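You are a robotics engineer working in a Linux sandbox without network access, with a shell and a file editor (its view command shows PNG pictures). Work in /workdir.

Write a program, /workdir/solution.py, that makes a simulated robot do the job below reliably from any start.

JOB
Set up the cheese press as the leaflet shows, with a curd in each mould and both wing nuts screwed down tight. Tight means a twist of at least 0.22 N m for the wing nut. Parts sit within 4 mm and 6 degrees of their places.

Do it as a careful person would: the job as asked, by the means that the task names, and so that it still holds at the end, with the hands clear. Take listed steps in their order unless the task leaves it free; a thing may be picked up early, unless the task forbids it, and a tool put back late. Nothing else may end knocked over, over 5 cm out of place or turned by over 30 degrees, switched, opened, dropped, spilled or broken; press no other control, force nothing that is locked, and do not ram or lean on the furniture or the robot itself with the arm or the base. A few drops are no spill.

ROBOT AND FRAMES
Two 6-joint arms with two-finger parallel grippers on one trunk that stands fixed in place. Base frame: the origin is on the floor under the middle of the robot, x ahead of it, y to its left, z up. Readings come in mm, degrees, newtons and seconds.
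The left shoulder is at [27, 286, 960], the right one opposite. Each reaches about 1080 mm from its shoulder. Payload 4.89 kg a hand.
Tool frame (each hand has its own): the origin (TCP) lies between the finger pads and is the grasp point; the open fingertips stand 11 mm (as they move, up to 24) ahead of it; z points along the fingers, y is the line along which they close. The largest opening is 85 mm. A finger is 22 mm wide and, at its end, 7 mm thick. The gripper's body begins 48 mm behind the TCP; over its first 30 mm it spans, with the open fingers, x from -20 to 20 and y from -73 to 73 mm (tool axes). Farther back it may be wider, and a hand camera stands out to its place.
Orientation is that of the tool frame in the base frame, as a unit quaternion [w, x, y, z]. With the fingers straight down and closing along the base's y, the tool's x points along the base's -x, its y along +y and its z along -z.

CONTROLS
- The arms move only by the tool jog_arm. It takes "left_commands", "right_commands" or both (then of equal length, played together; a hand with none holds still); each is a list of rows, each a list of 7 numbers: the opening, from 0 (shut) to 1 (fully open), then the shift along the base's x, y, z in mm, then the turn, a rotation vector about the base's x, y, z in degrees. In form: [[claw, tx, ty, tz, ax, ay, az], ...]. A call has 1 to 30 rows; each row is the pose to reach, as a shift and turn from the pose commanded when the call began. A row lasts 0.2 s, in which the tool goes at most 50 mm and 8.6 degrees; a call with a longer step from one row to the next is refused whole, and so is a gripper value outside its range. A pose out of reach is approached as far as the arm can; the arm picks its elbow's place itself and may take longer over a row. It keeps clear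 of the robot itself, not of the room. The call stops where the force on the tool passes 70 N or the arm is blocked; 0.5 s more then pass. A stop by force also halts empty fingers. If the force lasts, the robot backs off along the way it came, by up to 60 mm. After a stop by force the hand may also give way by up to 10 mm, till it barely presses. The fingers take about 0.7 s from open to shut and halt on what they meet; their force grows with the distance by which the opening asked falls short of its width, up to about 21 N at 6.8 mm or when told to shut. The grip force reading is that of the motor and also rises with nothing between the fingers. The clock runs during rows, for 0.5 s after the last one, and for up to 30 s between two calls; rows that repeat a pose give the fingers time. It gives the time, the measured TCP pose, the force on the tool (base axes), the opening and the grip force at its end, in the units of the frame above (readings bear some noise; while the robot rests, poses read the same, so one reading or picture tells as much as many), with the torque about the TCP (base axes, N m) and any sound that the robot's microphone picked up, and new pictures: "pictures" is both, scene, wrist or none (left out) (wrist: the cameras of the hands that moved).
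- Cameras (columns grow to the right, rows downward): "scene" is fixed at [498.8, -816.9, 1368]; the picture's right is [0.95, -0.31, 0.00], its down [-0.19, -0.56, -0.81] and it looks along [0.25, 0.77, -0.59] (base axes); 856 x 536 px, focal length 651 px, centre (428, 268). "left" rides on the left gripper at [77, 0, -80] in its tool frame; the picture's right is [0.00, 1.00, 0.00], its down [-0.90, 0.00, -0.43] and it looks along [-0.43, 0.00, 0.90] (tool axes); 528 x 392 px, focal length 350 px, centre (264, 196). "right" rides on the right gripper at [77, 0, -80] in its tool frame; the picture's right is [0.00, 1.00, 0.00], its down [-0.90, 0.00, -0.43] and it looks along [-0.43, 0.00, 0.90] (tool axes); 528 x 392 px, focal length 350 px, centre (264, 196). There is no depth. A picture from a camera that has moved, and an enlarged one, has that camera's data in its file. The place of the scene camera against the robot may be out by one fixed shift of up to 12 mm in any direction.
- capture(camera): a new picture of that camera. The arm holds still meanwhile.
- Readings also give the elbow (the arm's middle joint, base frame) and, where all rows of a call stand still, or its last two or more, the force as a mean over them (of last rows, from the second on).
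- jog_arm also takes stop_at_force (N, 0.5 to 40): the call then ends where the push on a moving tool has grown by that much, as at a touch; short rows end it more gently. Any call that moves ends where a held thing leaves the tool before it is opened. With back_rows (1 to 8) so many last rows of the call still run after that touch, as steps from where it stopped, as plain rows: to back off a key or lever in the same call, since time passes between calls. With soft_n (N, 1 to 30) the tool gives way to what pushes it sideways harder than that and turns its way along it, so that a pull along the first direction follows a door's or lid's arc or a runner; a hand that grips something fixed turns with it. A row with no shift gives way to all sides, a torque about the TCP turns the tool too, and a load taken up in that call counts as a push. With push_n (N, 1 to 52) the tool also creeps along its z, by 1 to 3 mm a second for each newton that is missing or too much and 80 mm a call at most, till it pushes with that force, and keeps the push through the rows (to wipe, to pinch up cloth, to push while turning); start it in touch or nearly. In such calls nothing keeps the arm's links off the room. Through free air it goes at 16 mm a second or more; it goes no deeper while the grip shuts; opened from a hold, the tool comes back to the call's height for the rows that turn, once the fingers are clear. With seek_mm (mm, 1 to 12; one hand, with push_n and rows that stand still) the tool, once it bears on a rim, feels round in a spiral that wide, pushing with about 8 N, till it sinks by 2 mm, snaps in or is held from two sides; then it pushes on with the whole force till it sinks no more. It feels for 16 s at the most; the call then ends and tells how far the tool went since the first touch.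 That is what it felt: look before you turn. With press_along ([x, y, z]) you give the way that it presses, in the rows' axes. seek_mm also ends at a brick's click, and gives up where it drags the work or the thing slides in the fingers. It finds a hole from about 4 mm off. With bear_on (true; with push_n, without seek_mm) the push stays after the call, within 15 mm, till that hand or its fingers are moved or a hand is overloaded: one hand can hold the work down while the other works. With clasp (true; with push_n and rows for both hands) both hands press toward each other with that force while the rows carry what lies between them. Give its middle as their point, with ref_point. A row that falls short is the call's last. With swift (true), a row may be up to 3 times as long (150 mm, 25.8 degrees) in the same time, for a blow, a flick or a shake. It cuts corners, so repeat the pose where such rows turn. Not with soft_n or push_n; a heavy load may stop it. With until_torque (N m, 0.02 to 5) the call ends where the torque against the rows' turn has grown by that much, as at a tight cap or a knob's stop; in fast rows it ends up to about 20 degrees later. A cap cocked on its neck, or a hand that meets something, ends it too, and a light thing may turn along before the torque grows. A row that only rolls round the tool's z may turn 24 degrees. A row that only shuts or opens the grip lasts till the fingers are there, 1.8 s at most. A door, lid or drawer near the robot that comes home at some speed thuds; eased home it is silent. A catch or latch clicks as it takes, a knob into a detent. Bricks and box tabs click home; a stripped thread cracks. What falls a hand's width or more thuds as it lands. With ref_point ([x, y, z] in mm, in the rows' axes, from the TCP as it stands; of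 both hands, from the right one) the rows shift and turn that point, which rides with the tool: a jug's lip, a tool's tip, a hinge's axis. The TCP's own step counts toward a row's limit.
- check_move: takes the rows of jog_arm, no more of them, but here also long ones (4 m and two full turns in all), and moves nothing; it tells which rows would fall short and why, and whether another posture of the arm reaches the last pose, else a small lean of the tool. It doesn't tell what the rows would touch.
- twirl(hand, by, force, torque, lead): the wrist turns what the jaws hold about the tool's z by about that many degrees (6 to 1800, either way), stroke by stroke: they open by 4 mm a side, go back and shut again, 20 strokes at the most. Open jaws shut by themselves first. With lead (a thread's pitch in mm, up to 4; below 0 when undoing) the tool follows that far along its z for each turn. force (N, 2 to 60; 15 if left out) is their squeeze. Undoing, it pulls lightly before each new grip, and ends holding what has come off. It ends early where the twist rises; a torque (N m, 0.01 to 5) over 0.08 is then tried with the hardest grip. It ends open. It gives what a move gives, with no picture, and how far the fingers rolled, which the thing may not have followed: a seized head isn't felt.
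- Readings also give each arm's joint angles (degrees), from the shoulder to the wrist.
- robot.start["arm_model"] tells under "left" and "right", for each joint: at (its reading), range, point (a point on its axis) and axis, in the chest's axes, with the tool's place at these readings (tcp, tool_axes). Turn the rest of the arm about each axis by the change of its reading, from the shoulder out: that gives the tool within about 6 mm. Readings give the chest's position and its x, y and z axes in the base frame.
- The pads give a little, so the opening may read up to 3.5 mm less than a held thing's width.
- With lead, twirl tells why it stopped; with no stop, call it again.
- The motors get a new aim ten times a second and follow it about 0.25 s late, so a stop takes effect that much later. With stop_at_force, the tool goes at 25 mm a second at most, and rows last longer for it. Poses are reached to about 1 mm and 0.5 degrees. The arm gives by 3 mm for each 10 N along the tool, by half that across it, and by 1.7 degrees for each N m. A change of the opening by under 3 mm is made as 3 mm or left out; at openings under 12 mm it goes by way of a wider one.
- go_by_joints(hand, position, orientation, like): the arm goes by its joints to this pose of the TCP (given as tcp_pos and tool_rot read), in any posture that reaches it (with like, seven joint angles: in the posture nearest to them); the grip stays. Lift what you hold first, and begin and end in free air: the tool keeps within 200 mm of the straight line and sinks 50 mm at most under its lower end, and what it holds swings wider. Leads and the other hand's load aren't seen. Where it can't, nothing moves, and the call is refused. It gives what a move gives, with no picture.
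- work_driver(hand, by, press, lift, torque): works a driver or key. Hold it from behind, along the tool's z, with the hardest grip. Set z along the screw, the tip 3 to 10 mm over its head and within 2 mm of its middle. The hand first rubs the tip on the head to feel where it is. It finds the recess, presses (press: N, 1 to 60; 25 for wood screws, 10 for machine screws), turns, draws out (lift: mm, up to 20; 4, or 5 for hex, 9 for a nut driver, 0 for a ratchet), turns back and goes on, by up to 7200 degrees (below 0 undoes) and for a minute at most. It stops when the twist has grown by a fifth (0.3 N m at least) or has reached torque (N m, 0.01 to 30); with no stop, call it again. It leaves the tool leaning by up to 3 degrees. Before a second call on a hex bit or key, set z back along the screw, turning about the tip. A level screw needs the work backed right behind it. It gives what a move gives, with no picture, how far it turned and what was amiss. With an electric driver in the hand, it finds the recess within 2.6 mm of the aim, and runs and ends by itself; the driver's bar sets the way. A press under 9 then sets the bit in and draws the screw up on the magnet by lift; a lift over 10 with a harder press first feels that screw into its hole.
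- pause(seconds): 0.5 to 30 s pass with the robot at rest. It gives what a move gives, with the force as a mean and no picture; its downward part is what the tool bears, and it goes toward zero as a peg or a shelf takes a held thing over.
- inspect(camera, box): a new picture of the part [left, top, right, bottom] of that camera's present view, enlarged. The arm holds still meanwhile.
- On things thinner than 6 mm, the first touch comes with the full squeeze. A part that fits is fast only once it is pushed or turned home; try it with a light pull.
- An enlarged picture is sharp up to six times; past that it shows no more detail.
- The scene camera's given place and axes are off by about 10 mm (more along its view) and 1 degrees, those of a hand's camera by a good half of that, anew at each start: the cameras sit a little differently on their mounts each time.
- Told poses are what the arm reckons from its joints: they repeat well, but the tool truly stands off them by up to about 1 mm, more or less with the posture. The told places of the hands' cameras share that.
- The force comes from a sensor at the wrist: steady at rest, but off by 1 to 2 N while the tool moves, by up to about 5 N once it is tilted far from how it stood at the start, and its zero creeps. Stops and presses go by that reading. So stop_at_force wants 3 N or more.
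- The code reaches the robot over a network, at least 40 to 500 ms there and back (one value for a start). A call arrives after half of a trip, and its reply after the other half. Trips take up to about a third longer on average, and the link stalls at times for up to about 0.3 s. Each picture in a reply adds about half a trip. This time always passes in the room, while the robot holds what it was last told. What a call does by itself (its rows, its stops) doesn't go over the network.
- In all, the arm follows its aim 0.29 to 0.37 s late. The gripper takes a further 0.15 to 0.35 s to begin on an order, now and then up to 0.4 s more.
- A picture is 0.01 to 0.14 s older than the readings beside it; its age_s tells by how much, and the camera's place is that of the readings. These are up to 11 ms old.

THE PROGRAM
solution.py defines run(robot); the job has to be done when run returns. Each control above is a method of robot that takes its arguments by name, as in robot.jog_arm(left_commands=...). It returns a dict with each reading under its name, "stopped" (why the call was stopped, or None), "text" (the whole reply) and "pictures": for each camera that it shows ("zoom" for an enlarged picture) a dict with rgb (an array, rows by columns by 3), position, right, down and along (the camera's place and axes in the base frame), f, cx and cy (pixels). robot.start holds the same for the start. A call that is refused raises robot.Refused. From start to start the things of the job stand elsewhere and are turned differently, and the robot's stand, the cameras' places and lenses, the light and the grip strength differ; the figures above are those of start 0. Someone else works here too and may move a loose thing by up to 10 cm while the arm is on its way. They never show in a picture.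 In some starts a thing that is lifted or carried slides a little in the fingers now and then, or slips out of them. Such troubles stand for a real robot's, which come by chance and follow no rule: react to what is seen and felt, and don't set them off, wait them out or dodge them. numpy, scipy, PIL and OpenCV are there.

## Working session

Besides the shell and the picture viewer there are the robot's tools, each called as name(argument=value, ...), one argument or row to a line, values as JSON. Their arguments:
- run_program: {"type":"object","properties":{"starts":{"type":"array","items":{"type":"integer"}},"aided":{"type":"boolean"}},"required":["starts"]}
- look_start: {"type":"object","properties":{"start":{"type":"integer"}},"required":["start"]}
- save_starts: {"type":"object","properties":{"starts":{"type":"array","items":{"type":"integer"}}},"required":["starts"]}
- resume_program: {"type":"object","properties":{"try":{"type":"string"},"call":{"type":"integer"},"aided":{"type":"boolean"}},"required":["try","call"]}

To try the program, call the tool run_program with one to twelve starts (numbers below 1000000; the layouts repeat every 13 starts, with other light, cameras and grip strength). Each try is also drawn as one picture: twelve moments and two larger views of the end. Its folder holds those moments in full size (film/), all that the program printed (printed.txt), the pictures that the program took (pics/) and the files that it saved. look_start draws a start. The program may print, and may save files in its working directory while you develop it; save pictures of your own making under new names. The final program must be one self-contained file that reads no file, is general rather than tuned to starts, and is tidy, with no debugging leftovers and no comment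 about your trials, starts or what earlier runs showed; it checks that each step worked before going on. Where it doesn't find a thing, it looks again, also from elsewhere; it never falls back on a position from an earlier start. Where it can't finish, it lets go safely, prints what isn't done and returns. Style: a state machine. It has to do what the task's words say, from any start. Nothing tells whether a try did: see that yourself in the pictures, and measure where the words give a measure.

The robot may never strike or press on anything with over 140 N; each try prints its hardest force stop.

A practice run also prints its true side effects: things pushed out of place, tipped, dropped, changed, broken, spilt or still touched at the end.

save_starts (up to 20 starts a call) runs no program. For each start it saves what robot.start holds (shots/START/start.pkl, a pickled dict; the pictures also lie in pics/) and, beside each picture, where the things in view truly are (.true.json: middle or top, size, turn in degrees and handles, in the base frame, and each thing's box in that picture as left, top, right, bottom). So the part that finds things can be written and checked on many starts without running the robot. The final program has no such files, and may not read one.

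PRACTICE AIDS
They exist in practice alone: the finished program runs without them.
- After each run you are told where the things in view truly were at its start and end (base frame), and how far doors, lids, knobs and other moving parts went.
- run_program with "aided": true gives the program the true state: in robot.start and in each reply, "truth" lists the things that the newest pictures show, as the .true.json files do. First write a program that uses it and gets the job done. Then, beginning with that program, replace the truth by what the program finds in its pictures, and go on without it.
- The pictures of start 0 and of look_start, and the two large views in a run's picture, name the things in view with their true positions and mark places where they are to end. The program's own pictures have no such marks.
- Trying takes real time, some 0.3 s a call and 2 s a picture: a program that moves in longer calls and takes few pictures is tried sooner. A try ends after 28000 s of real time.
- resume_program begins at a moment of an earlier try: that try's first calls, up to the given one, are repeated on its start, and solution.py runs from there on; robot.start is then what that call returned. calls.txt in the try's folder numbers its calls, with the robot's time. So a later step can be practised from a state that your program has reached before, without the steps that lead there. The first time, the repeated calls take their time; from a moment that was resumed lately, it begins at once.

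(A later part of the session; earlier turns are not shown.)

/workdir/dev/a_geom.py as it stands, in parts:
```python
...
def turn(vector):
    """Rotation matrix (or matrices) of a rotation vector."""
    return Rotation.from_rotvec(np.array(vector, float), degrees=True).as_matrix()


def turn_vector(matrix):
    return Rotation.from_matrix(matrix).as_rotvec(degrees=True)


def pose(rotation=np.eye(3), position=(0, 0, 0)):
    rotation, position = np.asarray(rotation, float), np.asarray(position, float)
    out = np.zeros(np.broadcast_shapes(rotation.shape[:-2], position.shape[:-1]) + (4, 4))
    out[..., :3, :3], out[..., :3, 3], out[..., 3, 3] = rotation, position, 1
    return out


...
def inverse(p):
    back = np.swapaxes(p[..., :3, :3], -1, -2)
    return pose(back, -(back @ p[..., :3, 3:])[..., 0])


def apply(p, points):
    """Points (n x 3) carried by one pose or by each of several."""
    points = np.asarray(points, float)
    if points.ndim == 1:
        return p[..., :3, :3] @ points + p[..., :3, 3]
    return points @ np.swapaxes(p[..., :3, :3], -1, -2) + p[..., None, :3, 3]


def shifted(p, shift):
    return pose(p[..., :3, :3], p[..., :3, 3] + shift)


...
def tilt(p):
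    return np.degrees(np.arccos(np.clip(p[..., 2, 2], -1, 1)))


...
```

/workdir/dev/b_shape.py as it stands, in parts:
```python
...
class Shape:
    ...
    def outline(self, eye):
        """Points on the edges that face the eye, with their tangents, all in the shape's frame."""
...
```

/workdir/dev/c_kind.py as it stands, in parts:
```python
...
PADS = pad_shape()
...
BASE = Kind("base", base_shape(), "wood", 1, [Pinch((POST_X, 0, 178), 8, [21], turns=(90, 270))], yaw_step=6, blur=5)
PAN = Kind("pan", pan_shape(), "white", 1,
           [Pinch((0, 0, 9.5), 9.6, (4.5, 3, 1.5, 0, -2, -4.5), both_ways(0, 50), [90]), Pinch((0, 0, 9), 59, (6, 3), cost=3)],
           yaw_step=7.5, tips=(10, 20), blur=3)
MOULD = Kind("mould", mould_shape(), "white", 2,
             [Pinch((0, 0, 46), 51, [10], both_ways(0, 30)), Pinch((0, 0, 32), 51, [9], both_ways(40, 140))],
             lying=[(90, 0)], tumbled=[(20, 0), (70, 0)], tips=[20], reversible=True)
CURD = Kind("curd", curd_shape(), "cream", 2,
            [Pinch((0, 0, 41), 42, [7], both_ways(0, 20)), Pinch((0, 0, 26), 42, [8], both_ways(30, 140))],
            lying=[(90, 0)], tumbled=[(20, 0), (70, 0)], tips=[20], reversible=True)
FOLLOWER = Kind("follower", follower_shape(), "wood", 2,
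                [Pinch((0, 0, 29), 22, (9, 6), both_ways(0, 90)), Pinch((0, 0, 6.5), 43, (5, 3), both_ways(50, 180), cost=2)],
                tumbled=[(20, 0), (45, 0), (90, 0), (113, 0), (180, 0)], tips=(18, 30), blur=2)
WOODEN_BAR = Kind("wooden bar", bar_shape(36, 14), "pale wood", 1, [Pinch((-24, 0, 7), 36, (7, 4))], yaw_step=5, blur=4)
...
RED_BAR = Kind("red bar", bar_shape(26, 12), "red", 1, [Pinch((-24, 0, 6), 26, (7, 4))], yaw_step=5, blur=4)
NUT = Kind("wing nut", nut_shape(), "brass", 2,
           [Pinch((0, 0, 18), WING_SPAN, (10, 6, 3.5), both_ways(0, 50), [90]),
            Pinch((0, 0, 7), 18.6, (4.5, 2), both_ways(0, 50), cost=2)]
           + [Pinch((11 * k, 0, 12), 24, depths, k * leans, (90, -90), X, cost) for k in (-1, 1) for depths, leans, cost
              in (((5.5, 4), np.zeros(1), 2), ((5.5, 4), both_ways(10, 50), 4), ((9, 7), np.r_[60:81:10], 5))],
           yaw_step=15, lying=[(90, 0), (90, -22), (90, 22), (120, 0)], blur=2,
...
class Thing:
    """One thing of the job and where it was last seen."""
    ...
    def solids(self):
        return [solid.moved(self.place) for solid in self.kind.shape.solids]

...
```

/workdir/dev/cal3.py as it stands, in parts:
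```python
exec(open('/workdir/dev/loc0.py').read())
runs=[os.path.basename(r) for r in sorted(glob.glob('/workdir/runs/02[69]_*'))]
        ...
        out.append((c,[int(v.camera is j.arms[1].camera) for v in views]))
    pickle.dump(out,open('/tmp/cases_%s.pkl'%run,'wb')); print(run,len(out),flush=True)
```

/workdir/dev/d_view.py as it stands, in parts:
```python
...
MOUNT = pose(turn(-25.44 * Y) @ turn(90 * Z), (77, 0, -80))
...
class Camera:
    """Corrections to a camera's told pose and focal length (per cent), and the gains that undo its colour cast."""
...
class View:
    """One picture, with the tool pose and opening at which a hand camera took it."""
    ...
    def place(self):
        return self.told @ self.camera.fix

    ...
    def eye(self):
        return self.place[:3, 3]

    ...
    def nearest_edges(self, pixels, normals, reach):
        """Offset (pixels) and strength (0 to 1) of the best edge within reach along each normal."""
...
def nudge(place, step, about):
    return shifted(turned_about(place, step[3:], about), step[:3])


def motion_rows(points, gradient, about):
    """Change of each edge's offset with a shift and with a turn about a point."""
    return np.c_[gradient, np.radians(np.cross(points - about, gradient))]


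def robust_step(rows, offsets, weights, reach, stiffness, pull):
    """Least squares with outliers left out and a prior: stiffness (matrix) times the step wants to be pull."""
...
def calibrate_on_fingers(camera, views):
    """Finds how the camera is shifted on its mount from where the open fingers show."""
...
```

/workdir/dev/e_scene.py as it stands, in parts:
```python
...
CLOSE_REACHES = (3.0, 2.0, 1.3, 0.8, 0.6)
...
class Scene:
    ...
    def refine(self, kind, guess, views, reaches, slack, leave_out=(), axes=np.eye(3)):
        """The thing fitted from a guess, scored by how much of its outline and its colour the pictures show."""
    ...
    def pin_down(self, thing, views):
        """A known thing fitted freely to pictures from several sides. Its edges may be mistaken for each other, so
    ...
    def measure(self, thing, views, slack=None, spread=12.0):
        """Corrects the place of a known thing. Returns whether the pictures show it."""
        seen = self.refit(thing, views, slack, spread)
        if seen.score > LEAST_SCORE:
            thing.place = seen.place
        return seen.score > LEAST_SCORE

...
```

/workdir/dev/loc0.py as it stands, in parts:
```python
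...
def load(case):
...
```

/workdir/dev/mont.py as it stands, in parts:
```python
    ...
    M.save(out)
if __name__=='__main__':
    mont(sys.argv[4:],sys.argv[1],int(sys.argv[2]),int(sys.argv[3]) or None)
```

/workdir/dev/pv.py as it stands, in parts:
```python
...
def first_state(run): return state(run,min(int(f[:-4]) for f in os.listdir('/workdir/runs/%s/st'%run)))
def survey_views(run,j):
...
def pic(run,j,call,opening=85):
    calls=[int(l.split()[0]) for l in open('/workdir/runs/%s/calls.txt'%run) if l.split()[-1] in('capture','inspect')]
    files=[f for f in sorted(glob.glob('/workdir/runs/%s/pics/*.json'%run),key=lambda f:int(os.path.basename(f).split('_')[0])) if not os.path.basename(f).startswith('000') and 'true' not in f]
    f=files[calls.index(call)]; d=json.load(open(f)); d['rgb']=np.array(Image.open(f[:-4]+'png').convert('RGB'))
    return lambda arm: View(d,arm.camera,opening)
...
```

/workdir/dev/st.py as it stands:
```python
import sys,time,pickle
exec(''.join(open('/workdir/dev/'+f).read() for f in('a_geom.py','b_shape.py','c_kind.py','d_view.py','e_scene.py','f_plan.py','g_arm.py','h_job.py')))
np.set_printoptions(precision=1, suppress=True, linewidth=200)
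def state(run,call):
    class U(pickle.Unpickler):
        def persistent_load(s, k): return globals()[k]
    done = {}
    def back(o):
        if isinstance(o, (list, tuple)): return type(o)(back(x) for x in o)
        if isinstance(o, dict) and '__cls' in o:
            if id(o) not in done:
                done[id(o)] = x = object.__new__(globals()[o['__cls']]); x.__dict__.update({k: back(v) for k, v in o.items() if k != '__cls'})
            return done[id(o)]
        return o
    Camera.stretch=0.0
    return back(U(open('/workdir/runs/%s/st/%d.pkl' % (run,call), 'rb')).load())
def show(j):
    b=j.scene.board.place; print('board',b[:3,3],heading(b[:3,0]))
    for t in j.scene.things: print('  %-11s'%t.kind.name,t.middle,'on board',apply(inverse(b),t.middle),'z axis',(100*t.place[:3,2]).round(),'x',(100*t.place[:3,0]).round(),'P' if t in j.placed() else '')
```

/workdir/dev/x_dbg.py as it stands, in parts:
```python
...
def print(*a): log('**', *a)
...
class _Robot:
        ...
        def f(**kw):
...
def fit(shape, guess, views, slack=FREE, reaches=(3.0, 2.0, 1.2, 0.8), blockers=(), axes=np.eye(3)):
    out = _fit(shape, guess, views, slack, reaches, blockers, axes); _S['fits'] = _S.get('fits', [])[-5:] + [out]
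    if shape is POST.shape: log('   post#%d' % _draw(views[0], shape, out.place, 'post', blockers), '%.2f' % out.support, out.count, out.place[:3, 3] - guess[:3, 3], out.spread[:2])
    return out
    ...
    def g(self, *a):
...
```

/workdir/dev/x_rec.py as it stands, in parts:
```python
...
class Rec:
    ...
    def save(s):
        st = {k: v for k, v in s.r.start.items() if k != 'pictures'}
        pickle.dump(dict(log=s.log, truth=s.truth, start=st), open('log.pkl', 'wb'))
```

```bash
cd /workdir; cat > dev/cal4.py <<'E'
exec(open('/workdir/dev/loc0.py').read())
import copy
np.set_printoptions(precision=2)
def adjust2(views, things, reaches, sig=0.7, blockers=None, zsig=None, wthing=0.3, others=0.3, free_tilt=False):
    cameras = list(dict.fromkeys(view.camera for view in views))
    slack = np.array([[10, 10, 10, 0.6, 0.6, 0.6, sig if things else 0.001]] * len(cameras)
                     + [[20, 20, 20 if (zsig is None or t.kind is not BASE) else zsig, *([0.02, 0.02] if tilt(t.place)<1 else [5,5]), 20, 1] for t in things])
    for reach in reaches:
        parts = []
        for view in views:
            axes, camera = view.place[:3, :3], cameras.index(view.camera)
            targets = [(view.measure(PADS, view.tool, reach / 2, fingers=False), 3.0, None)]
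            targets += [(view.measure(thing.kind.shape, thing.place, reach, blockers.solids([thing]) if blockers else ()), wthing if thing.kind is BASE else others, k) for k, thing in enumerate(things)]
            for found, weight, k in targets:
                if found:
                    points, gradient, offsets, strength, window, pixel = found
                    rows = np.zeros((len(points), *slack.shape))
                    rows[:, camera, :6] = -motion_rows(points, gradient, view.eye) @ np.kron(np.eye(2), axes)
                    rows[:, camera, 6] = -(gradient @ axes[:, 2]) * ((points - view.eye) @ axes[:, 2]) / 100
                    if k is not None:
                        rows[:, len(cameras) + k, :6] = motion_rows(points, gradient, things[k].place[:3, 3])
                    weights = weight * strength / (0.3 + pixel + 0.3 * reach) ** 2
                    parts.append((rows.reshape(len(points), -1), offsets, weights, np.full(len(points), window)))
        strayed = np.zeros(slack.shape)
        strayed[:len(cameras)] = [(*c.fix[:3, 3], *turn_vector(c.fix[:3, :3]), c.stretch) for c in cameras]
        if zsig is not None: strayed[len(cameras),2]=things[0].place[2,3]-742
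        stiffness = np.diag(slack.ravel() ** -2.0)
        steps = robust_step(*map(np.concatenate, zip(*parts)), stiffness, -stiffness @ strayed.ravel())[0]
        steps = steps.reshape(slack.shape)
        for camera, step in zip(cameras, steps):
            camera.fix, camera.stretch = camera.fix @ pose(turn(step[3:6]), step[:3]), camera.stretch + step[6]
        for thing, step in zip(things, steps[len(cameras):]):
            thing.place = nudge(thing.place, step[:6], thing.place[:3, 3])
def V(name,j,views):
    base=j.base
    for a in j.arms: calibrate_on_fingers(a.camera,[v for v in views if v.camera is a.camera][:8]) if name=='now' else None
    big=[t for t in j.scene.things if t.kind in (PAN,MOULD,CURD,FOLLOWER,WOODEN_BAR,RED_BAR)]
    R=(5,4,3,2,1.5,1)
    if name=='now': adjust2(views,[base],R)
    if name=='more': adjust2(views,[base],(3,2,2,1.5,1.5,1.5,1,1,1))
    if name=='blk': adjust2(views,[base],(3,2,2,1.5,1.5,1,1),blockers=j.scene)
    if name=='s0': adjust2(views,[base],R,sig=0.001)
    if name=='s.15': adjust2(views,[base],R,sig=0.15)
    if name=='z': adjust2(views,[base],R,zsig=0.05)
    if name=='all': adjust2(views,[base]+big,(3,2,2,1.5,1.5,1,1),blockers=j.scene)
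    if name=='all.15': adjust2(views,[base]+big,(3,2,2,1.5,1.5,1,1),blockers=j.scene,sig=0.15)
    if name=='allz': adjust2(views,[base]+big,(3,2,2,1.5,1.5,1,1),blockers=j.scene,zsig=0.05)
if __name__=='__main__':
  names=sys.argv[2].split(',')
  runs=[f[11:-4] for f in sorted(glob.glob('/tmp/cases_*.pkl'))][int(sys.argv[1])::2]
  res={}
  for run in runs:
    cs=pickle.load(open('/tmp/cases_%s.pkl'%run,'rb'))
    if len(cs)<4: continue
    j=first_state(run); views=survey_views(run,j); loaded=[]
    for c,arms in cs[:20]:
        k=state(run,c[1]); th=min(k.scene.things,key=lambda t:np.linalg.norm(t.middle-c[3]))
        loaded.append((k,th,[pic(run,j,call)(j.arms[a]) for call,a in zip(c[2],arms)],c,arms))
    places=[t.place for t in j.scene.things]
    for a in j.arms: a.camera.stretch=a.camera.stretch
    V('now',j,views); start=[(a.camera.fix,a.camera.stretch) for a in j.arms]; places[j.scene.things.index(j.base)]=j.base.place
    for name in names:
        for a,s in zip(j.arms,start): a.camera.fix,a.camera.stretch=s
        for t,p in zip(j.scene.things,places): t.place=p
        t0=time.time()
        if name!='now': V(name,j,views)
        t0=time.time()-t0; errs=[]
        for k,th,vs,c,arms in loaded:
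            t=Thing(th.kind,shifted(th.place,c[4]-th.middle+(0,0,-2.5*(th.kind is NUT))))
            k.scene.things.remove(th); o=k.scene.refine(t.kind,t.place,vs,(3,3,)+CLOSE_REACHES,(6,6,6,6,6,8)); k.scene.things.append(th)
            errs.append((th.kind.name,c[5],arms,o.middle-c[4],o.score))
        res[run,name]=(j.base.place[2,3],[(a.camera.stretch,turn_vector(a.camera.fix[:3,:3])) for a in j.arms],errs,t0)
  pickle.dump(res,open('/tmp/res%s.pkl'%sys.argv[1],'wb'))
E
cat > dev/cal5.py <<'E'
import pickle,numpy as np
res={}
for k in (0,1): res.update(pickle.load(open('/tmp/res%d.pkl'%k,'rb')))
runs=sorted({r for r,n in res}); names=list(dict.fromkeys(n for r,n in res))
key=lambda e:(e[0],round(e[1]/30) if e[0]=='wing nut' else 0)
med={}
for r in runs:
    for e in res[r,names[0]][2]: med.setdefault(key(e),[]).append(e[3][2])
med={k:np.median(v) for k,v in med.items()}
print(' '*12,*['%-28s'%n for n in names]); tot={n:[] for n in names}
for r in runs:
    row=[]
    for n in names:
        z,cams,errs,t=res[r,n]; zs=[]
        for a in (0,1):
            E=[e[3][2]-med[key(e)] for e in errs if e[2]==[a,a]]; zs.append(np.median(E) if E else 0)
        tot[n]+=[(np.hypot(*e[3][:2]) if e[0]!='wing nut' else np.nan,e[3][2]-med[key(e)],e[4]) for e in errs]
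        row.append('%4.1f|%5.2f%5.2f|%4.1f %4.1f   '%(z-742,cams[0][0],cams[1][0],*zs))
    print(r,*row)
for n in names:
    T=np.array(tot[n]); print(n,'xy %.2f z rms %.2f z mean abs %.2f score %.3f'%(np.nanmean(np.minimum(T[:,0],3)),np.sqrt(np.mean(np.minimum(T[:,1]**2,25))),np.mean(np.minimum(abs(T[:,1]),5)),T[:,2].mean()),'t %.1f'%np.mean([res[r,n][3] for r in runs]))
E
N=now,more,blk,s0,z,all; time (OMP_NUM_THREADS=1 python3 dev/cal4.py 0 $N & OMP_NUM_THREADS=1 python3 dev/cal4.py 1 $N; wait); python3 dev/cal5.py
```

```text
             now                          more                         blk                          s0                           z                            all                         
026_start27  0.4| 0.06 0.03|-0.1  0.6     0.4| 0.06-0.01|-0.0  0.6     0.4| 0.06-0.00|-0.1  0.6     0.5| 0.00 0.00|-0.0  0.6     0.0| 0.16 0.11|-0.2  0.5     0.5| 0.03 0.07|-0.1  0.9   
026_start28  0.0| 0.13-0.02| 0.9 -0.0     0.1| 0.12-0.04| 1.0  0.0     0.0| 0.13-0.02| 0.9  0.0     0.2| 0.00-0.00| 0.9  0.0    -0.0| 0.15-0.03| 0.9 -0.0     0.3| 0.03-0.07| 1.0  0.3   
026_start29 -0.9|-1.12 0.19| 0.6 -0.3    -0.9|-1.14 0.19| 0.6 -0.2    -0.9|-1.12 0.18| 0.6 -0.2    -2.3|-0.00 0.00|-0.1 -1.0    -0.0|-1.34-0.04| 1.0  0.1    -0.8|-1.22 0.19| 0.7 -0.2   
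026_start30 -0.5| 0.16 0.18| 0.0  0.1    -0.5| 0.16 0.19| 0.0  0.1    -0.5| 0.17 0.18| 0.0  0.1    -0.1| 0.00 0.00| 0.2  0.2    -0.0| 0.04 0.02| 0.2  0.2    -0.5| 0.14 0.23| 0.0  0.2   
026_start31  0.1| 0.05-0.17| 0.5  0.3     0.2| 0.04-0.17| 0.5  0.4     0.2| 0.04-0.17| 0.5  0.4     0.1| 0.00-0.00| 0.5  0.4     0.0| 0.09-0.13| 0.4  0.3     0.0| 0.08-0.01| 0.5  0.2   
026_start32 -0.3| 0.16-0.22|-0.0  0.7    -0.3| 0.17-0.22|-0.0  0.8    -0.3| 0.16-0.22| 0.0  0.8    -0.4| 0.00-0.00|-0.0  0.9    -0.0| 0.09-0.31| 0.1  0.9    -0.4| 0.08-0.06| 0.0  0.8   
026_start33 -0.5|-0.11-0.23|-0.5 -0.2    -0.5|-0.11-0.24|-0.5 -0.2    -0.5|-0.10-0.22|-0.5 -0.3    -0.9|-0.00-0.00|-0.7 -0.4    -0.0|-0.22-0.39|-0.3 -0.1    -0.4|-0.06-0.30|-0.4 -0.2   
026_start36  0.2| 0.09-0.34|-0.6  0.4     0.2| 0.09-0.34|-0.7  0.4     0.2| 0.09-0.34|-0.6  0.4    -0.1| 0.00-0.00|-0.1  0.3     0.0| 0.14-0.28|-0.7  0.3     0.2| 0.00-0.25|-0.6  0.4   
029_start32 -0.3| 0.16-0.21|-0.3 -0.1    -0.3| 0.16-0.21|-0.3 -0.0    -0.3| 0.16-0.21|-0.3 -0.0    -0.4| 0.00-0.00|-0.5 -0.1    -0.0| 0.08-0.29|-0.2  0.1    -0.3| 0.10-0.06|-0.3 -0.1   
029_start34 -0.4|-0.04-0.03|-0.0  0.0    -0.5|-0.04-0.01|-0.0  0.0    -0.5|-0.04-0.02|-0.0 -0.0    -0.5|-0.00 0.00|-0.1  0.0    -0.0|-0.15-0.12| 0.1  0.2    -0.3| 0.03 0.01| 0.3  0.2   
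029_start36  0.2| 0.08-0.34| 0.2  0.5     0.3| 0.08-0.35| 0.2  0.5     0.3| 0.08-0.34| 0.2  0.5    -0.1| 0.00-0.00| 0.0  0.4     0.0| 0.14-0.26| 0.2  0.4     0.3| 0.01-0.26| 0.3  0.5   
029_start37  0.6| 0.43-0.15| 0.7  0.4     0.5| 0.25-0.11| 0.7  0.4     0.5| 0.29-0.12| 0.8  0.4     0.3| 0.00-0.00| 0.6  0.4     0.0| 0.52 0.02| 0.7  0.2     1.3| 0.22-0.11| 0.6  0.7   
029_start38 -0.4| 0.01 0.00| 0.3  0.0    -0.4| 0.02 0.00| 0.3  0.0    -0.3|-0.00-0.00| 0.3  0.0    -0.3| 0.00-0.00| 0.3  0.0    -0.0|-0.07-0.10| 0.4  0.2    -0.5| 0.02 0.09| 0.3  0.1   
029_start39 -1.8| 0.33 0.01|-0.7 -0.3    -1.8| 0.32 0.01|-0.7 -0.4    -1.8| 0.35 0.02|-0.7 -0.4    -1.4| 0.00-0.00|-0.5 -0.2    -0.0|-0.07-0.37| 0.2  0.3    -1.3| 0.25-0.24|-0.3 -0.1   
029_start40  0.0| 0.08-0.00| 0.1  0.3     0.1| 0.08-0.03| 0.2  0.3     0.0| 0.07-0.02| 0.2  0.3     0.1| 0.00-0.00| 0.1  0.3     0.0| 0.09-0.01| 0.2  0.3     0.1| 0.01 0.03| 0.2  0.4   
029_start41 -0.1| 0.13-0.43| 0.8 -0.1    -0.1| 0.14-0.41| 0.8 -0.1    -0.1| 0.14-0.42| 0.8 -0.1    -0.8| 0.00-0.00| 0.6 -0.4    -0.0| 0.11-0.44| 0.8 -0.1     0.1| 0.16-0.49| 0.9 -0.1   
029_start42  0.1| 0.45-0.27| 0.0  0.3     0.2| 0.45-0.29| 0.0  0.3     0.2| 0.45-0.29| 0.0  0.3     0.4| 0.00-0.00| 0.2  0.6     0.0| 0.48-0.25|-0.0  0.3     0.5| 0.15-0.26| 0.4  0.4   
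029_start43 -0.2|-0.03-0.08| 0.1 -0.2    -0.2|-0.03-0.08| 0.1 -0.2    -0.3|-0.03-0.06| 0.1 -0.2    -0.4|-0.00-0.00| 0.1 -0.2    -0.0|-0.08-0.13| 0.2 -0.1    -0.3| 0.00-0.07|-0.1 -0.2   
029_start44 -0.6| 0.12 0.03|-0.3 -0.2    -0.5| 0.11 0.02|-0.3 -0.2    -0.6| 0.10 0.03|-0.3 -0.2    -0.4| 0.00-0.00|-0.2 -0.1    -0.0|-0.02-0.12|-0.1  0.1    -0.6| 0.17 0.15|-0.2 -0.2   
029_start48 -2.9| 0.35 0.51|-1.6 -4.8    -2.9| 0.37 0.51|-1.6 -4.8    -2.9| 0.37 0.52|-1.6 -4.8    -1.8| 0.00 0.00|-1.1 -4.3    -0.0|-0.25-0.28|-0.5 -3.8    -2.6| 0.36 0.65|-1.2 -4.5   
now xy 0.67 z rms 1.10 z mean abs 0.60 score 0.768 t 0.0
more xy 0.67 z rms 1.10 z mean abs 0.60 score 0.767 t 0.5
blk xy 0.67 z rms 1.10 z mean abs 0.61 score 0.768 t 0.5
s0 xy 0.65 z rms 1.05 z mean abs 0.59 score 0.766 t 0.4
z xy 0.67 z rms 0.96 z mean abs 0.53 score 0.766 t 0.4
all xy 0.68 z rms 1.10 z mean abs 0.62 score 0.771 t 2.2
real	1m35.312s
user	2m50.694s
sys	0m2.102s
```

```bash
cd /workdir; cat > dev/cal6.py <<'E'
exec(open('/workdir/dev/loc0.py').read())
from scipy.optimize import least_squares
np.set_printoptions(precision=2)
run=sys.argv[1]; A=int(sys.argv[2]); j=first_state(run); cam=j.arms[A].camera
views=[v for v in survey_views(run,j) if v.camera is cam]
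cs=pickle.load(open('/tmp/cases_%s.pkl'%run,'rb'))
# observations: (group, view, local points, measured pixel, normal, weight)
groups=[]
def obs(view,shape,place,reach,blockers=(),fingers=True):
    points,pixels,normals,depth=view.outline(shape,place,blockers,fingers)
    if len(points)<4: return None
    pixel=np.median(depth)/view.f
    off,st=view.nearest_edges(pixels,normals,max(reach/pixel,1.8))
    return view,apply(inverse(place),points),pixels+off[:,None]*normals,normals,st/(0.3+pixel),pixel
def add(kind,place,vs,scene,me,tag):
    o=[]
    for v in vs:
        p=fit(kind.shape,place,[v],(2,2,2,.5,.5,1),(2,1.3,.8),scene.solids([me])).place
        x=obs(v,kind.shape,p,1.0,scene.solids([me]))
        if x: o.append(x)
    groups.append((tag,place,o))
for t in j.scene.things:
    if t.kind in (BASE,PAN,MOULD,CURD,FOLLOWER,WOODEN_BAR,RED_BAR): add(t.kind,t.place,views,j.scene,t,'survey')
for c,arms in cs:
    if arms!=[A,A]: continue
    k=state(run,c[1]); th=min(k.scene.things,key=lambda t:np.linalg.norm(t.middle-c[3])); vs=[pic(run,j,call)(j.arms[A]) for call in c[2]]
    o=k.scene.pin_down(th,vs); add(th.kind,o.place,vs,k.scene,th,'close')
pads=[obs(v,PADS,v.tool,0.6,fingers=False) for v in views[:3]]
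def proj(v,pts,c):
    P=v.told@pose(turn(c[3:6]),c[:3]); l=(pts-P[:3,3])@P[:3,:3]; n=l[:,:2]/l[:,2:]
    n=n*(1+c[9]*np.sum(n*n,1,keepdims=True)/10)*(1+np.array([c[6],c[6]+c[10]])/100)+np.radians(c[7:9])
    return v.centre+v.told_f*n
def solve(free,wp,tags):
    G=[g for g in groups if g[0] in tags]
    c0=np.r_[cam.fix[:3,3],turn_vector(cam.fix[:3,:3]),np.zeros(5)]
    def res(x,split=False):
        c=c0.copy(); c[free]=x[:len(free)]; out={'pads':[], 'survey':[], 'close':[]}
        for v,l,m,n,w,px in pads: out['pads'].append(wp*w*px*np.sum((proj(v,apply(v.tool,l),c)-m)*n,1))
        for k,(tag,place,o) in enumerate(G):
            s=x[len(free)+6*k:][:6]; P=nudge(place,s,place[:3,3])
            for v,l,m,n,w,px in o: out[tag].append(w*px*np.sum((proj(v,apply(P,l),c)-m)*n,1))
        if split: return c,{k:round(float(np.mean(np.minimum(abs(np.concatenate(v)),1))),3) for k,v in out.items() if v}
        return np.concatenate(sum(out.values(),[])+[x[len(free):]*0.02])
    r=least_squares(res,np.r_[c0[free],np.zeros(6*len(G))],loss='soft_l1',f_scale=0.3,max_nfev=12)
    c,e=res(r.x,True); print(free,wp,tags,c,e,'base z %.1f'%(G[0][1][2,3]+r.x[len(free)+2]))
both=('survey','close')
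solve([0,1,2,3,4,5,6],3,('survey',))
solve([0,1,2,3,4,5,6],3,both)
solve([0,1,2,3,4,5,6],0.01,both)
solve([0,1,2,3,4,5,6,7,8],3,both)
solve([0,1,2,3,4,5,6,9],3,both)
solve([0,1,2,3,4,5,6,7,8,9,10],3,both)
E
time (OMP_NUM_THREADS=1 python3 dev/cal6.py 029_start48 1 > /tmp/a.txt & OMP_NUM_THREADS=1 python3 dev/cal6.py 029_start43 1 > /tmp/b.txt; wait); cat /tmp/a.txt /tmp/b.txt
```

```text
[0, 1, 2, 3, 4, 5, 6] 3 ('survey',) [-2.06  6.29 -0.15 -0.47 -0.68 -0.12  0.85  0.    0.    0.    0.  ] {'pads': 0.375, 'survey': 0.264} base z 738.3
[0, 1, 2, 3, 4, 5, 6] 3 ('survey', 'close') [-2.07  6.23 -0.28 -0.51 -0.68 -0.14  1.04  0.    0.    0.    0.  ] {'pads': 0.39, 'survey': 0.268, 'close': 0.343} base z 738.3
[0, 1, 2, 3, 4, 5, 6] 0.01 ('survey', 'close') [-2.08 11.28  0.21  0.04 -0.69 -0.15 -0.27  0.    0.    0.    0.  ] {'pads': 0.038, 'survey': 0.182, 'close': 0.278} base z 741.9
[0, 1, 2, 3, 4, 5, 6, 7, 8] 3 ('survey', 'close') [-2.16  6.08 -0.31 -0.07 -0.42 -0.15  0.91  0.26 -0.54  0.    0.  ] {'pads': 0.438, 'survey': 0.244, 'close': 0.34} base z 739.2
[0, 1, 2, 3, 4, 5, 6, 9] 3 ('survey', 'close') [-2.07  6.23 -0.2  -0.52 -0.68 -0.13  1.09  0.    0.   -0.05  0.  ] {'pads': 0.408, 'survey': 0.27, 'close': 0.338} base z 738.6
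[0, 1, 2, 3, 4, 5, 6, 7, 8, 9, 10] 3 ('survey', 'close') [-2.09  6.08  0.4  -0.07 -0.6  -0.15  0.23  0.09 -0.61 -0.01  0.6 ] {'pads': 0.387, 'survey': 0.21, 'close': 0.33} base z 740.0
[0, 1, 2, 3, 4, 5, 6] 3 ('survey',) [-0.74 -0.84 -6.02  0.06 -0.15 -0.42  0.05  0.    0.    0.    0.  ] {'pads': 0.174, 'survey': 0.185} base z 741.7
[0, 1, 2, 3, 4, 5, 6] 3 ('survey', 'close') [-0.74 -0.82 -6.09  0.08 -0.14 -0.4   0.12  0.    0.    0.    0.  ] {'pads': 0.169, 'survey': 0.187, 'close': 0.247} base z 741.5
[0, 1, 2, 3, 4, 5, 6] 0.01 ('survey', 'close') [-0.46 -1.04 -5.68  0.05 -0.19 -0.43  0.03  0.    0.    0.    0.  ] {'pads': 0.004, 'survey': 0.184, 'close': 0.244} base z 741.3
[0, 1, 2, 3, 4, 5, 6, 7, 8] 3 ('survey', 'close') [-0.74 -0.81 -6.07  0.05 -0.17 -0.4   0.12 -0.03  0.03  0.    0.  ] {'pads': 0.17, 'survey': 0.187, 'close': 0.246} base z 741.4
[0, 1, 2, 3, 4, 5, 6, 9] 3 ('survey', 'close') [-0.74 -0.82 -6.08  0.08 -0.14 -0.4   0.13  0.    0.   -0.01  0.  ] {'pads': 0.169, 'survey': 0.187, 'close': 0.247} base z 741.5
[0, 1, 2, 3, 4, 5, 6, 7, 8, 9, 10] 3 ('survey', 'close') [-0.73 -0.82 -6.05  0.07 -0.19 -0.4   0.14 -0.05  0.01 -0.02 -0.01] {'pads': 0.173, 'survey': 0.187, 'close': 0.245} base z 741.5
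real	1m5.237s
user	1m39.346s
sys	0m0.923s
```

```bash
cd /workdir; cat > /tmp/p.py <<'E'
exec(open('/workdir/dev/pv.py').read())
np.set_printoptions(precision=2)
run='029_start48'; j=first_state(run); cam=j.arms[1].camera
views=[v for v in survey_views(run,j) if v.camera is cam]; v=views[3]
ims=[]
for c in ([-2.06,6.29,-0.15,-0.47,-0.68,-0.12,0.5],[-2.08,11.28,0.21,0.04,-0.69,-0.15,-0.27]):
    cam.fix=pose(turn(c[3:6]),c[:3]); cam.stretch=c[6]
    im=cv2.resize(v.rgb,None,fx=4,fy=4,interpolation=cv2.INTER_CUBIC)
    im=(255*(im/255.)**0.6).astype(np.uint8)
    for u in v.outline(PADS,v.tool,fingers=False)[1]: cv2.circle(im,tuple(np.round((u*4+1.5)*16).astype(int)),24,(0,255,0),-1,cv2.LINE_AA,4)
    ims.append(np.hstack([im[900:,:700],im[900:,1450:]]))
Image.fromarray(np.vstack(ims)).save('/tmp/p.png')
E
python3 /tmp/p.py
```

```text
(no output)
```

View /tmp/p.png

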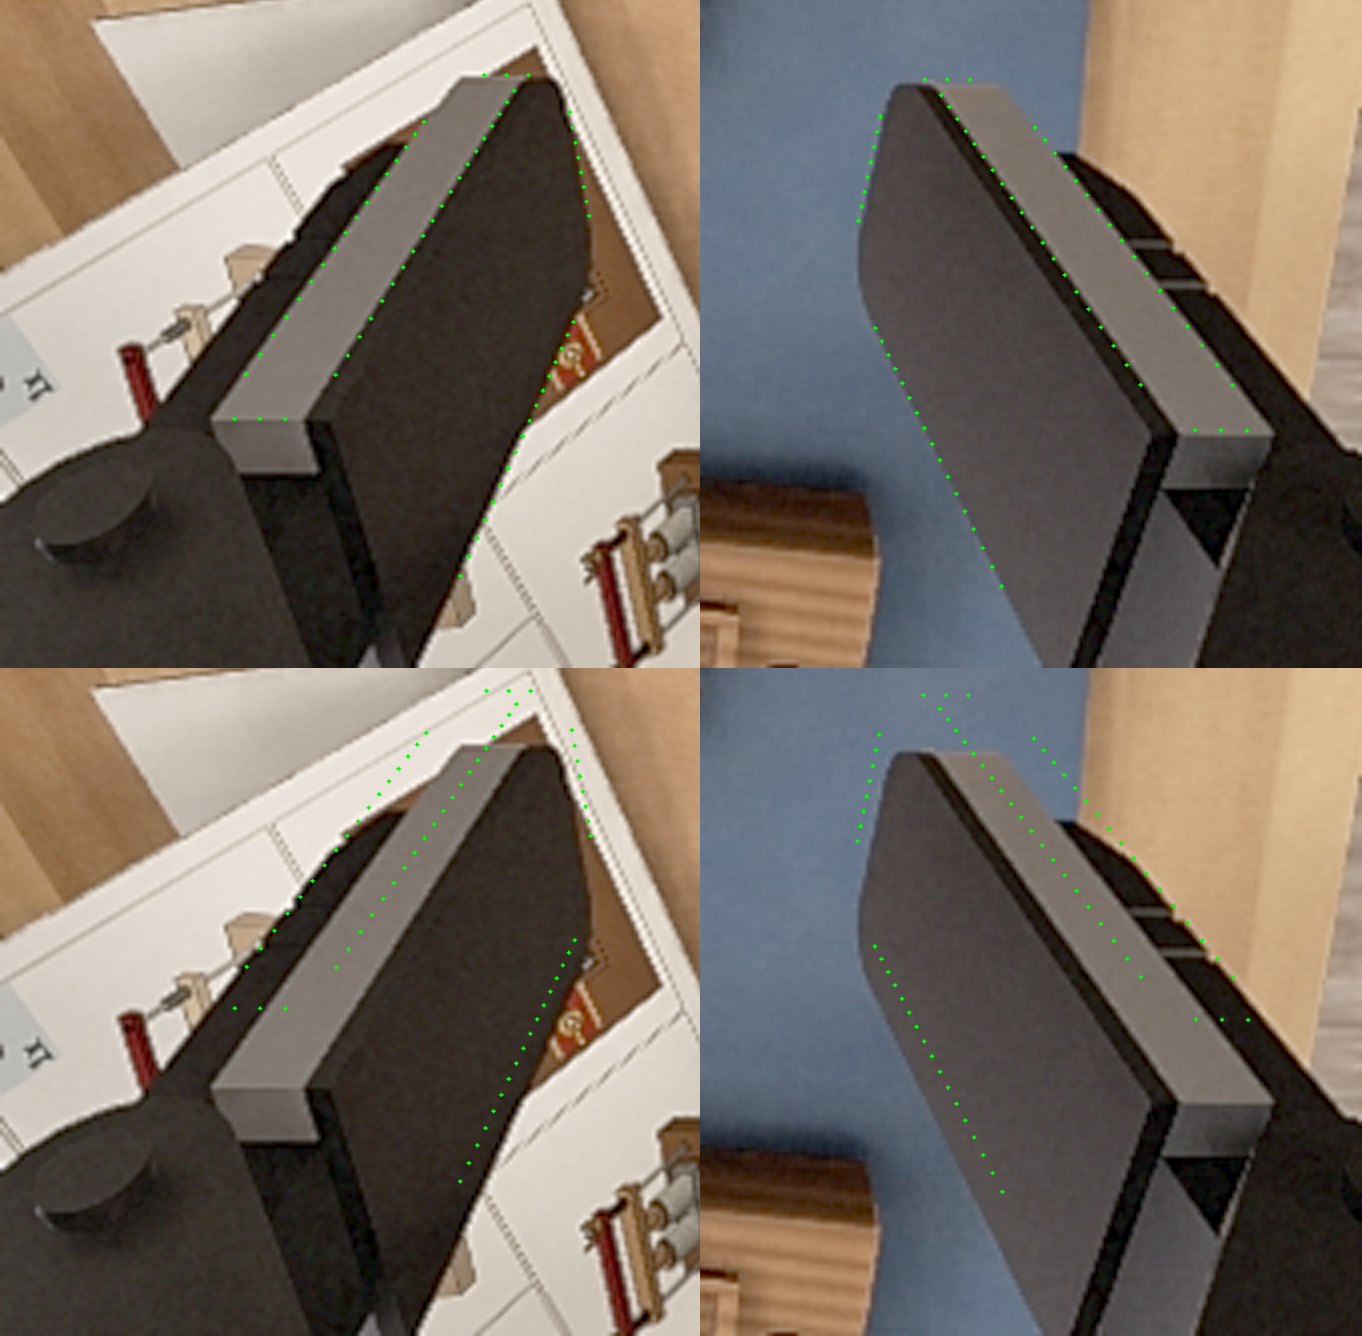

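```bash
cd /workdir; ls shots | tr '\n' ' '; cat > /tmp/p.py <<'E'
exec(open('/workdir/dev/pv.py').read())
np.set_printoptions(precision=2)
for s in sorted(os.listdir('/workdir/shots'),key=int):
    st=pickle.load(open('/workdir/shots/%s/start.pkl'%s,'rb')); row=[]
    for side in ('left','right'):
        w,x,y,z=st[side+'_tool_rot']; tool=pose(Rotation.from_quat([x,y,z,w]).as_matrix(),st[side+'_tcp_pos'])
        v=View(st['pictures'][side],Camera()); d=inverse(MOUNT)@inverse(tool)@v.told
        row+=[d[:3,3],turn_vector(d[:3,:3]),v.told_f,v.centre]
    print(s,*row)
E
python3 /tmp/p.py | head -30
```

```text
0 1 10 11 12 13 14 15 16 17 18 19 2 26 27 28 29 3 30 31 32 33 34 36 37 4 5 6 7 8 9 0 [-0.5  -0.21  0.07] [-0.11 -0.01 -0.02] 350.5 [263.5 195.5] [-0.1  -0.3   0.25] [-0.12  0.05  0.04] 350.5 [263.5 195.5]
1 [0.   0.27 0.13] [-0.05  0.09 -0.16] 350.5 [263.5 195.5] [-0.06 -0.09  0.18] [-0.13  0.09 -0.16] 350.5 [263.5 195.5]
2 [-0.05  0.42 -0.14] [0.08 0.   0.13] 350.5 [263.5 195.5] [ 0.45 -0.2   0.52] [-0.01 -0.02  0.2 ] 350.5 [263.5 195.5]
3 [-0.25 -0.19 -0.15] [-0.02 -0.03  0.  ] 350.5 [263.5 195.5] [ 0.2  -0.04  0.09] [-0.01 -0.09  0.01] 350.5 [263.5 195.5]
4 [-0.5  -0.1  -0.11] [ 0.12  0.03 -0.04] 350.5 [263.5 195.5] [-0.1  -0.13  0.27] [ 0.1   0.04 -0.01] 350.5 [263.5 195.5]
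5 [0.   0.05 0.36] [ 0.08 -0.01  0.01] 350.5 [263.5 195.5] [-0.1  -0.17  0.36] [ 0.03  0.01 -0.01] 350.5 [263.5 195.5]
6 [0.01 0.35 0.11] [-0.01 -0.01  0.03] 350.5 [263.5 195.5] [-0.16 -0.23  0.16] [-0.03 -0.06 -0.03] 350.5 [263.5 195.5]
7 [0.   0.18 0.31] [-0.04  0.06  0.09] 350.5 [263.5 195.5] [0.1  0.05 0.13] [-0.01  0.09  0.1 ] 350.5 [263.5 195.5]
8 [-0.1  -0.13  0.05] [ 0.04 -0.01  0.04] 350.5 [263.5 195.5] [-0.2  -0.13  0.27] [0.05 0.01 0.06] 350.5 [263.5 195.5]
9 [-0.35  0.29  0.35] [ 0.04 -0.01 -0.01] 350.5 [263.5 195.5] [ 0.5  -0.03  0.54] [-0.01 -0.02 -0.04] 350.5 [263.5 195.5]
10 [-0.1   0.32  0.26] [ 0.01 -0.01  0.  ] 350.5 [263.5 195.5] [-0.05 -0.17  0.36] [-0.02 -0.02  0.08] 350.5 [263.5 195.5]
11 [-0.1   0.31  0.04] [-0.05 -0.12  0.04] 350.5 [263.5 195.5] [ 0.3  -0.13  0.05] [-0.08 -0.11  0.03] 350.5 [263.5 195.5]
12 [0.25 0.18 0.31] [-0.1   0.03 -0.11] 350.5 [263.5 195.5] [ 0.1  -0.12  0.34] [-0.14 -0.   -0.08] 350.5 [263.5 195.5]
13 [-0.2  -0.   -0.22] [ 0.02 -0.08 -0.02] 350.5 [263.5 195.5] [-0.17  0.12  0.11] [ 0.01 -0.03  0.06] 350.5 [263.5 195.5]
14 [-0.3   0.14  0.4 ] [-0.02 -0.07 -0.09] 350.5 [263.5 195.5] [ 0.19 -0.09  0.18] [-0.02 -0.08 -0.11] 350.5 [263.5 195.5]
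15 [ 0.1  -0.04  0.09] [ 0.02 -0.09  0.04] 350.5 [263.5 195.5] [ 0.2  -0.13  0.27] [-0.   -0.1   0.02] 350.5 [263.5 195.5]
16 [ 0.1 -0.   0. ] [-0.06 -0.02 -0.04] 350.5 [263.5 195.5] [ 0.2  -0.13  0.27] [-0.06  0.01 -0.02] 350.5 [263.5 195.5]
17 [-0.1   0.04 -0.31] [-0.12 -0.1  -0.03] 350.5 [263.5 195.5] [0.2  0.13 0.33] [-0.06 -0.12 -0.04] 350.5 [263.5 195.5]
18 [ 0.06  0.04 -0.09] [ 0.02 -0.01  0.03] 350.5 [263.5 195.5] [-0.11 -0.18  0.14] [0.04 0.13 0.02] 350.5 [263.5 195.5]
19 [-0.1   0.36  0.17] [0.01 0.06 0.08] 350.5 [263.5 195.5] [-0.25  0.1   0.27] [0.02 0.03 0.04] 350.5 [263.5 195.5]
26 [ 0.   -0.4  -0.08] [-0.    0.02  0.06] 350.5 [263.5 195.5] [0.   0.19 0.53] [0.08 0.03 0.08] 350.5 [263.5 195.5]
27 [-0.2   0.14  0.18] [-0.1   0.   -0.06] 350.5 [263.5 195.5] [ 0.1  -0.13  0.27] [-0.05  0.01 -0.06] 350.5 [263.5 195.5]
28 [-0.25 -0.24 -0.06] [ 0.   -0.02 -0.01] 350.5 [263.5 195.5] [-0.1  -0.03  0.54] [-0.03  0.04 -0.04] 350.5 [263.5 195.5]
29 [-0.1  -0.18  4.57] [-0.13 -0.05  0.05] 350.5 [263.5 195.5] [-0.2  -0.13  0.05] [-0.1  -0.01  0.05] 350.5 [263.5 195.5]
30 [ 0.1 -0.   0. ] [-0.14 -0.02 -0.07] 350.5 [263.5 195.5] [ 0.1  -0.04  0.31] [-0.16 -0.02 -0.05] 350.5 [263.5 195.5]
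31 [0.2  0.37 0.4 ] [ 0.04 -0.1   0.04] 350.5 [263.5 195.5] [ 0.3  -0.08  0.4 ] [ 0.01 -0.09  0.02] 350.5 [263.5 195.5]
32 [0.4  0.1  0.49] [-0.08 -0.11  0.03] 350.5 [263.5 195.5] [-0.06  0.05  0.13] [-0.11 -0.05 -0.05] 350.5 [263.5 195.5]
33 [ 0.5  -0.09  0.18] [ 0.03  0.02 -0.07] 350.5 [263.5 195.5] [ 0.   -0.13  0.27] [ 0.03  0.01 -0.1 ] 350.5 [263.5 195.5]
34 [-0.2  -0.13  0.27] [0.02 0.07 0.01] 350.5 [263.5 195.5] [0.   0.03 0.07] [ 0.1   0.03 -0.04] 350.5 [263.5 195.5]
36 [0.2  0.05 0.36] [-0.05 -0.13  0.13] 350.5 [263.5 195.5] [ 0.08 -0.14  0.2 ] [-0.02 -0.1   0.13] 350.5 [263.5 195.5]
```

save_starts(
  starts=[48,39,41],
)

```text
shots/48: start.pkl, pics/000_scene.true.json, pics/000_right.true.json, pics/000_left.true.json
shots/39: start.pkl, pics/000_scene.true.json, pics/000_right.true.json, pics/000_left.true.json
shots/41: start.pkl, pics/000_scene.true.json, pics/000_right.true.json, pics/000_left.true.json
```

```bash
cd /workdir; python3 /tmp/p.py | tail -5; python3 - <<'E'
import pickle
for s in (29,48,0):
    st=pickle.load(open('/workdir/shots/%d/start.pkl'%s,'rb'))
    print(s,list(st.keys()) if s==0 else '')
    for side in('left','right'): print(st[side+'_tcp_pos'],st[side+'_tool_rot'],{k:v for k,v in st['pictures'][side].items() if k!='rgb'})
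E
```

```text
36 [0.2  0.05 0.36] [-0.05 -0.13  0.13] 350.5 [263.5 195.5] [ 0.08 -0.14  0.2 ] [-0.02 -0.1   0.13] 350.5 [263.5 195.5]
37 [ 0.24 -0.27  0.09] [-0.05 -0.06  0.09] 350.5 [263.5 195.5] [0.   0.26 0.06] [-0.01 -0.07  0.09] 350.5 [263.5 195.5]
39 [ 0.29  0.04 -0.09] [-0.12  0.04 -0.02] 350.5 [263.5 195.5] [ 0.2  -0.31  0.18] [-0.1  -0.01 -0.15] 350.5 [263.5 195.5]
41 [-0.2   0.08 -0.02] [-0.01  0.02 -0.08] 350.5 [263.5 195.5] [0.05 0.   0.22] [-0.12 -0.02 -0.07] 350.5 [263.5 195.5]
48 [0.   0.01 0.07] [-0.09 -0.03  0.02] 350.5 [263.5 195.5] [ 0.   -3.65  0.32] [-0.02  0.02 -0.07] 350.5 [263.5 195.5]
29 
[712.2, 335.3, 991.5] [0.0, 0.0, 1.0, 0.0] {'position': array([ 637. ,  335.2, 1067.3]), 'right': array([ 1.1e-03,  1.0e+00, -4.0e-04]), 'down': array([ 9.021e-01, -8.000e-04,  4.316e-01]), 'along': array([ 4.316e-01, -8.000e-04, -9.021e-01]), 'f': 350.5, 'cx': 264.0, 'cy': 196.0, 'age_s': 0.046}
[633.4, -268.5, 997.4] [0.0, 0.0, 1.0, 0.0] {'position': array([ 556.3, -268.7, 1077.3]), 'right': array([1.e-03, 1.e+00, 2.e-04]), 'down': array([ 9.023e-01, -9.000e-04,  4.311e-01]), 'along': array([ 4.311e-01, -2.000e-04, -9.023e-01]), 'f': 350.5, 'cx': 264.0, 'cy': 196.0, 'age_s': 0.036}
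48 
[548.2, 115.3, 1000.2] [-0.001, 0.0, 1.0, 0.0] {'position': array([ 471.4,  115.3, 1080.3]), 'right': array([ 6.e-04,  1.e+00, -4.e-04]), 'down': array([ 9.032e-01, -4.000e-04,  4.292e-01]), 'along': array([ 4.292e-01, -6.000e-04, -9.032e-01]), 'f': 350.5, 'cx': 264.0, 'cy': 196.0, 'age_s': 0.025}
[496.0, -259.9, 1063.7] [-0.001, 0.0, 1.0, 0.0] {'position': array([ 416. , -259.9, 1142. ]), 'right': array([-1.2e-03,  1.0e+00, -2.0e-04]), 'down': array([0.9038, 0.0011, 0.4281]), 'along': array([ 4.281e-01,  4.000e-04, -9.038e-01]), 'f': 350.5, 'cx': 264.0, 'cy': 196.0, 'age_s': 0.029}
0 ['stopped', 'text', 't', 'left_tcp_pos', 'left_tool_rot', 'left_ft_force', 'left_wrist_torque', 'left_width', 'left_finger_force', 'left_joint angles', 'left_elbow', 'right_tcp_pos', 'right_tool_rot', 'right_ft_force', 'right_wrist_torque', 'right_width', 'right_finger_force', 'right_joint angles', 'right_elbow', 'chest position', 'chest axes', 'pictures', 'arm_model']
[625.4, 142.9, 1054.6] [-0.001, 0.0, 1.0, 0.0] {'position': array([ 548.4,  142.4, 1134.6]), 'right': array([-2.e-04,  1.e+00, -2.e-04]), 'down': array([9.030e-01, 3.000e-04, 4.295e-01]), 'along': array([ 4.295e-01, -2.000e-04, -9.030e-01]), 'f': 350.5, 'cx': 264.0, 'cy': 196.0, 'age_s': 0.039}
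[505.9, -241.5, 1089.3] [-0.001, 0.0, 1.0, 0.0] {'position': array([ 428.9, -241.6, 1169.1]), 'right': array([2.0e-04, 1.0e+00, 1.1e-03]), 'down': array([ 9.030e-01, -7.000e-04,  4.296e-01]), 'along': array([ 4.296e-01,  9.000e-04, -9.030e-01]), 'f': 350.5, 'cx': 264.0, 'cy': 196.0, 'age_s': 0.042}
```

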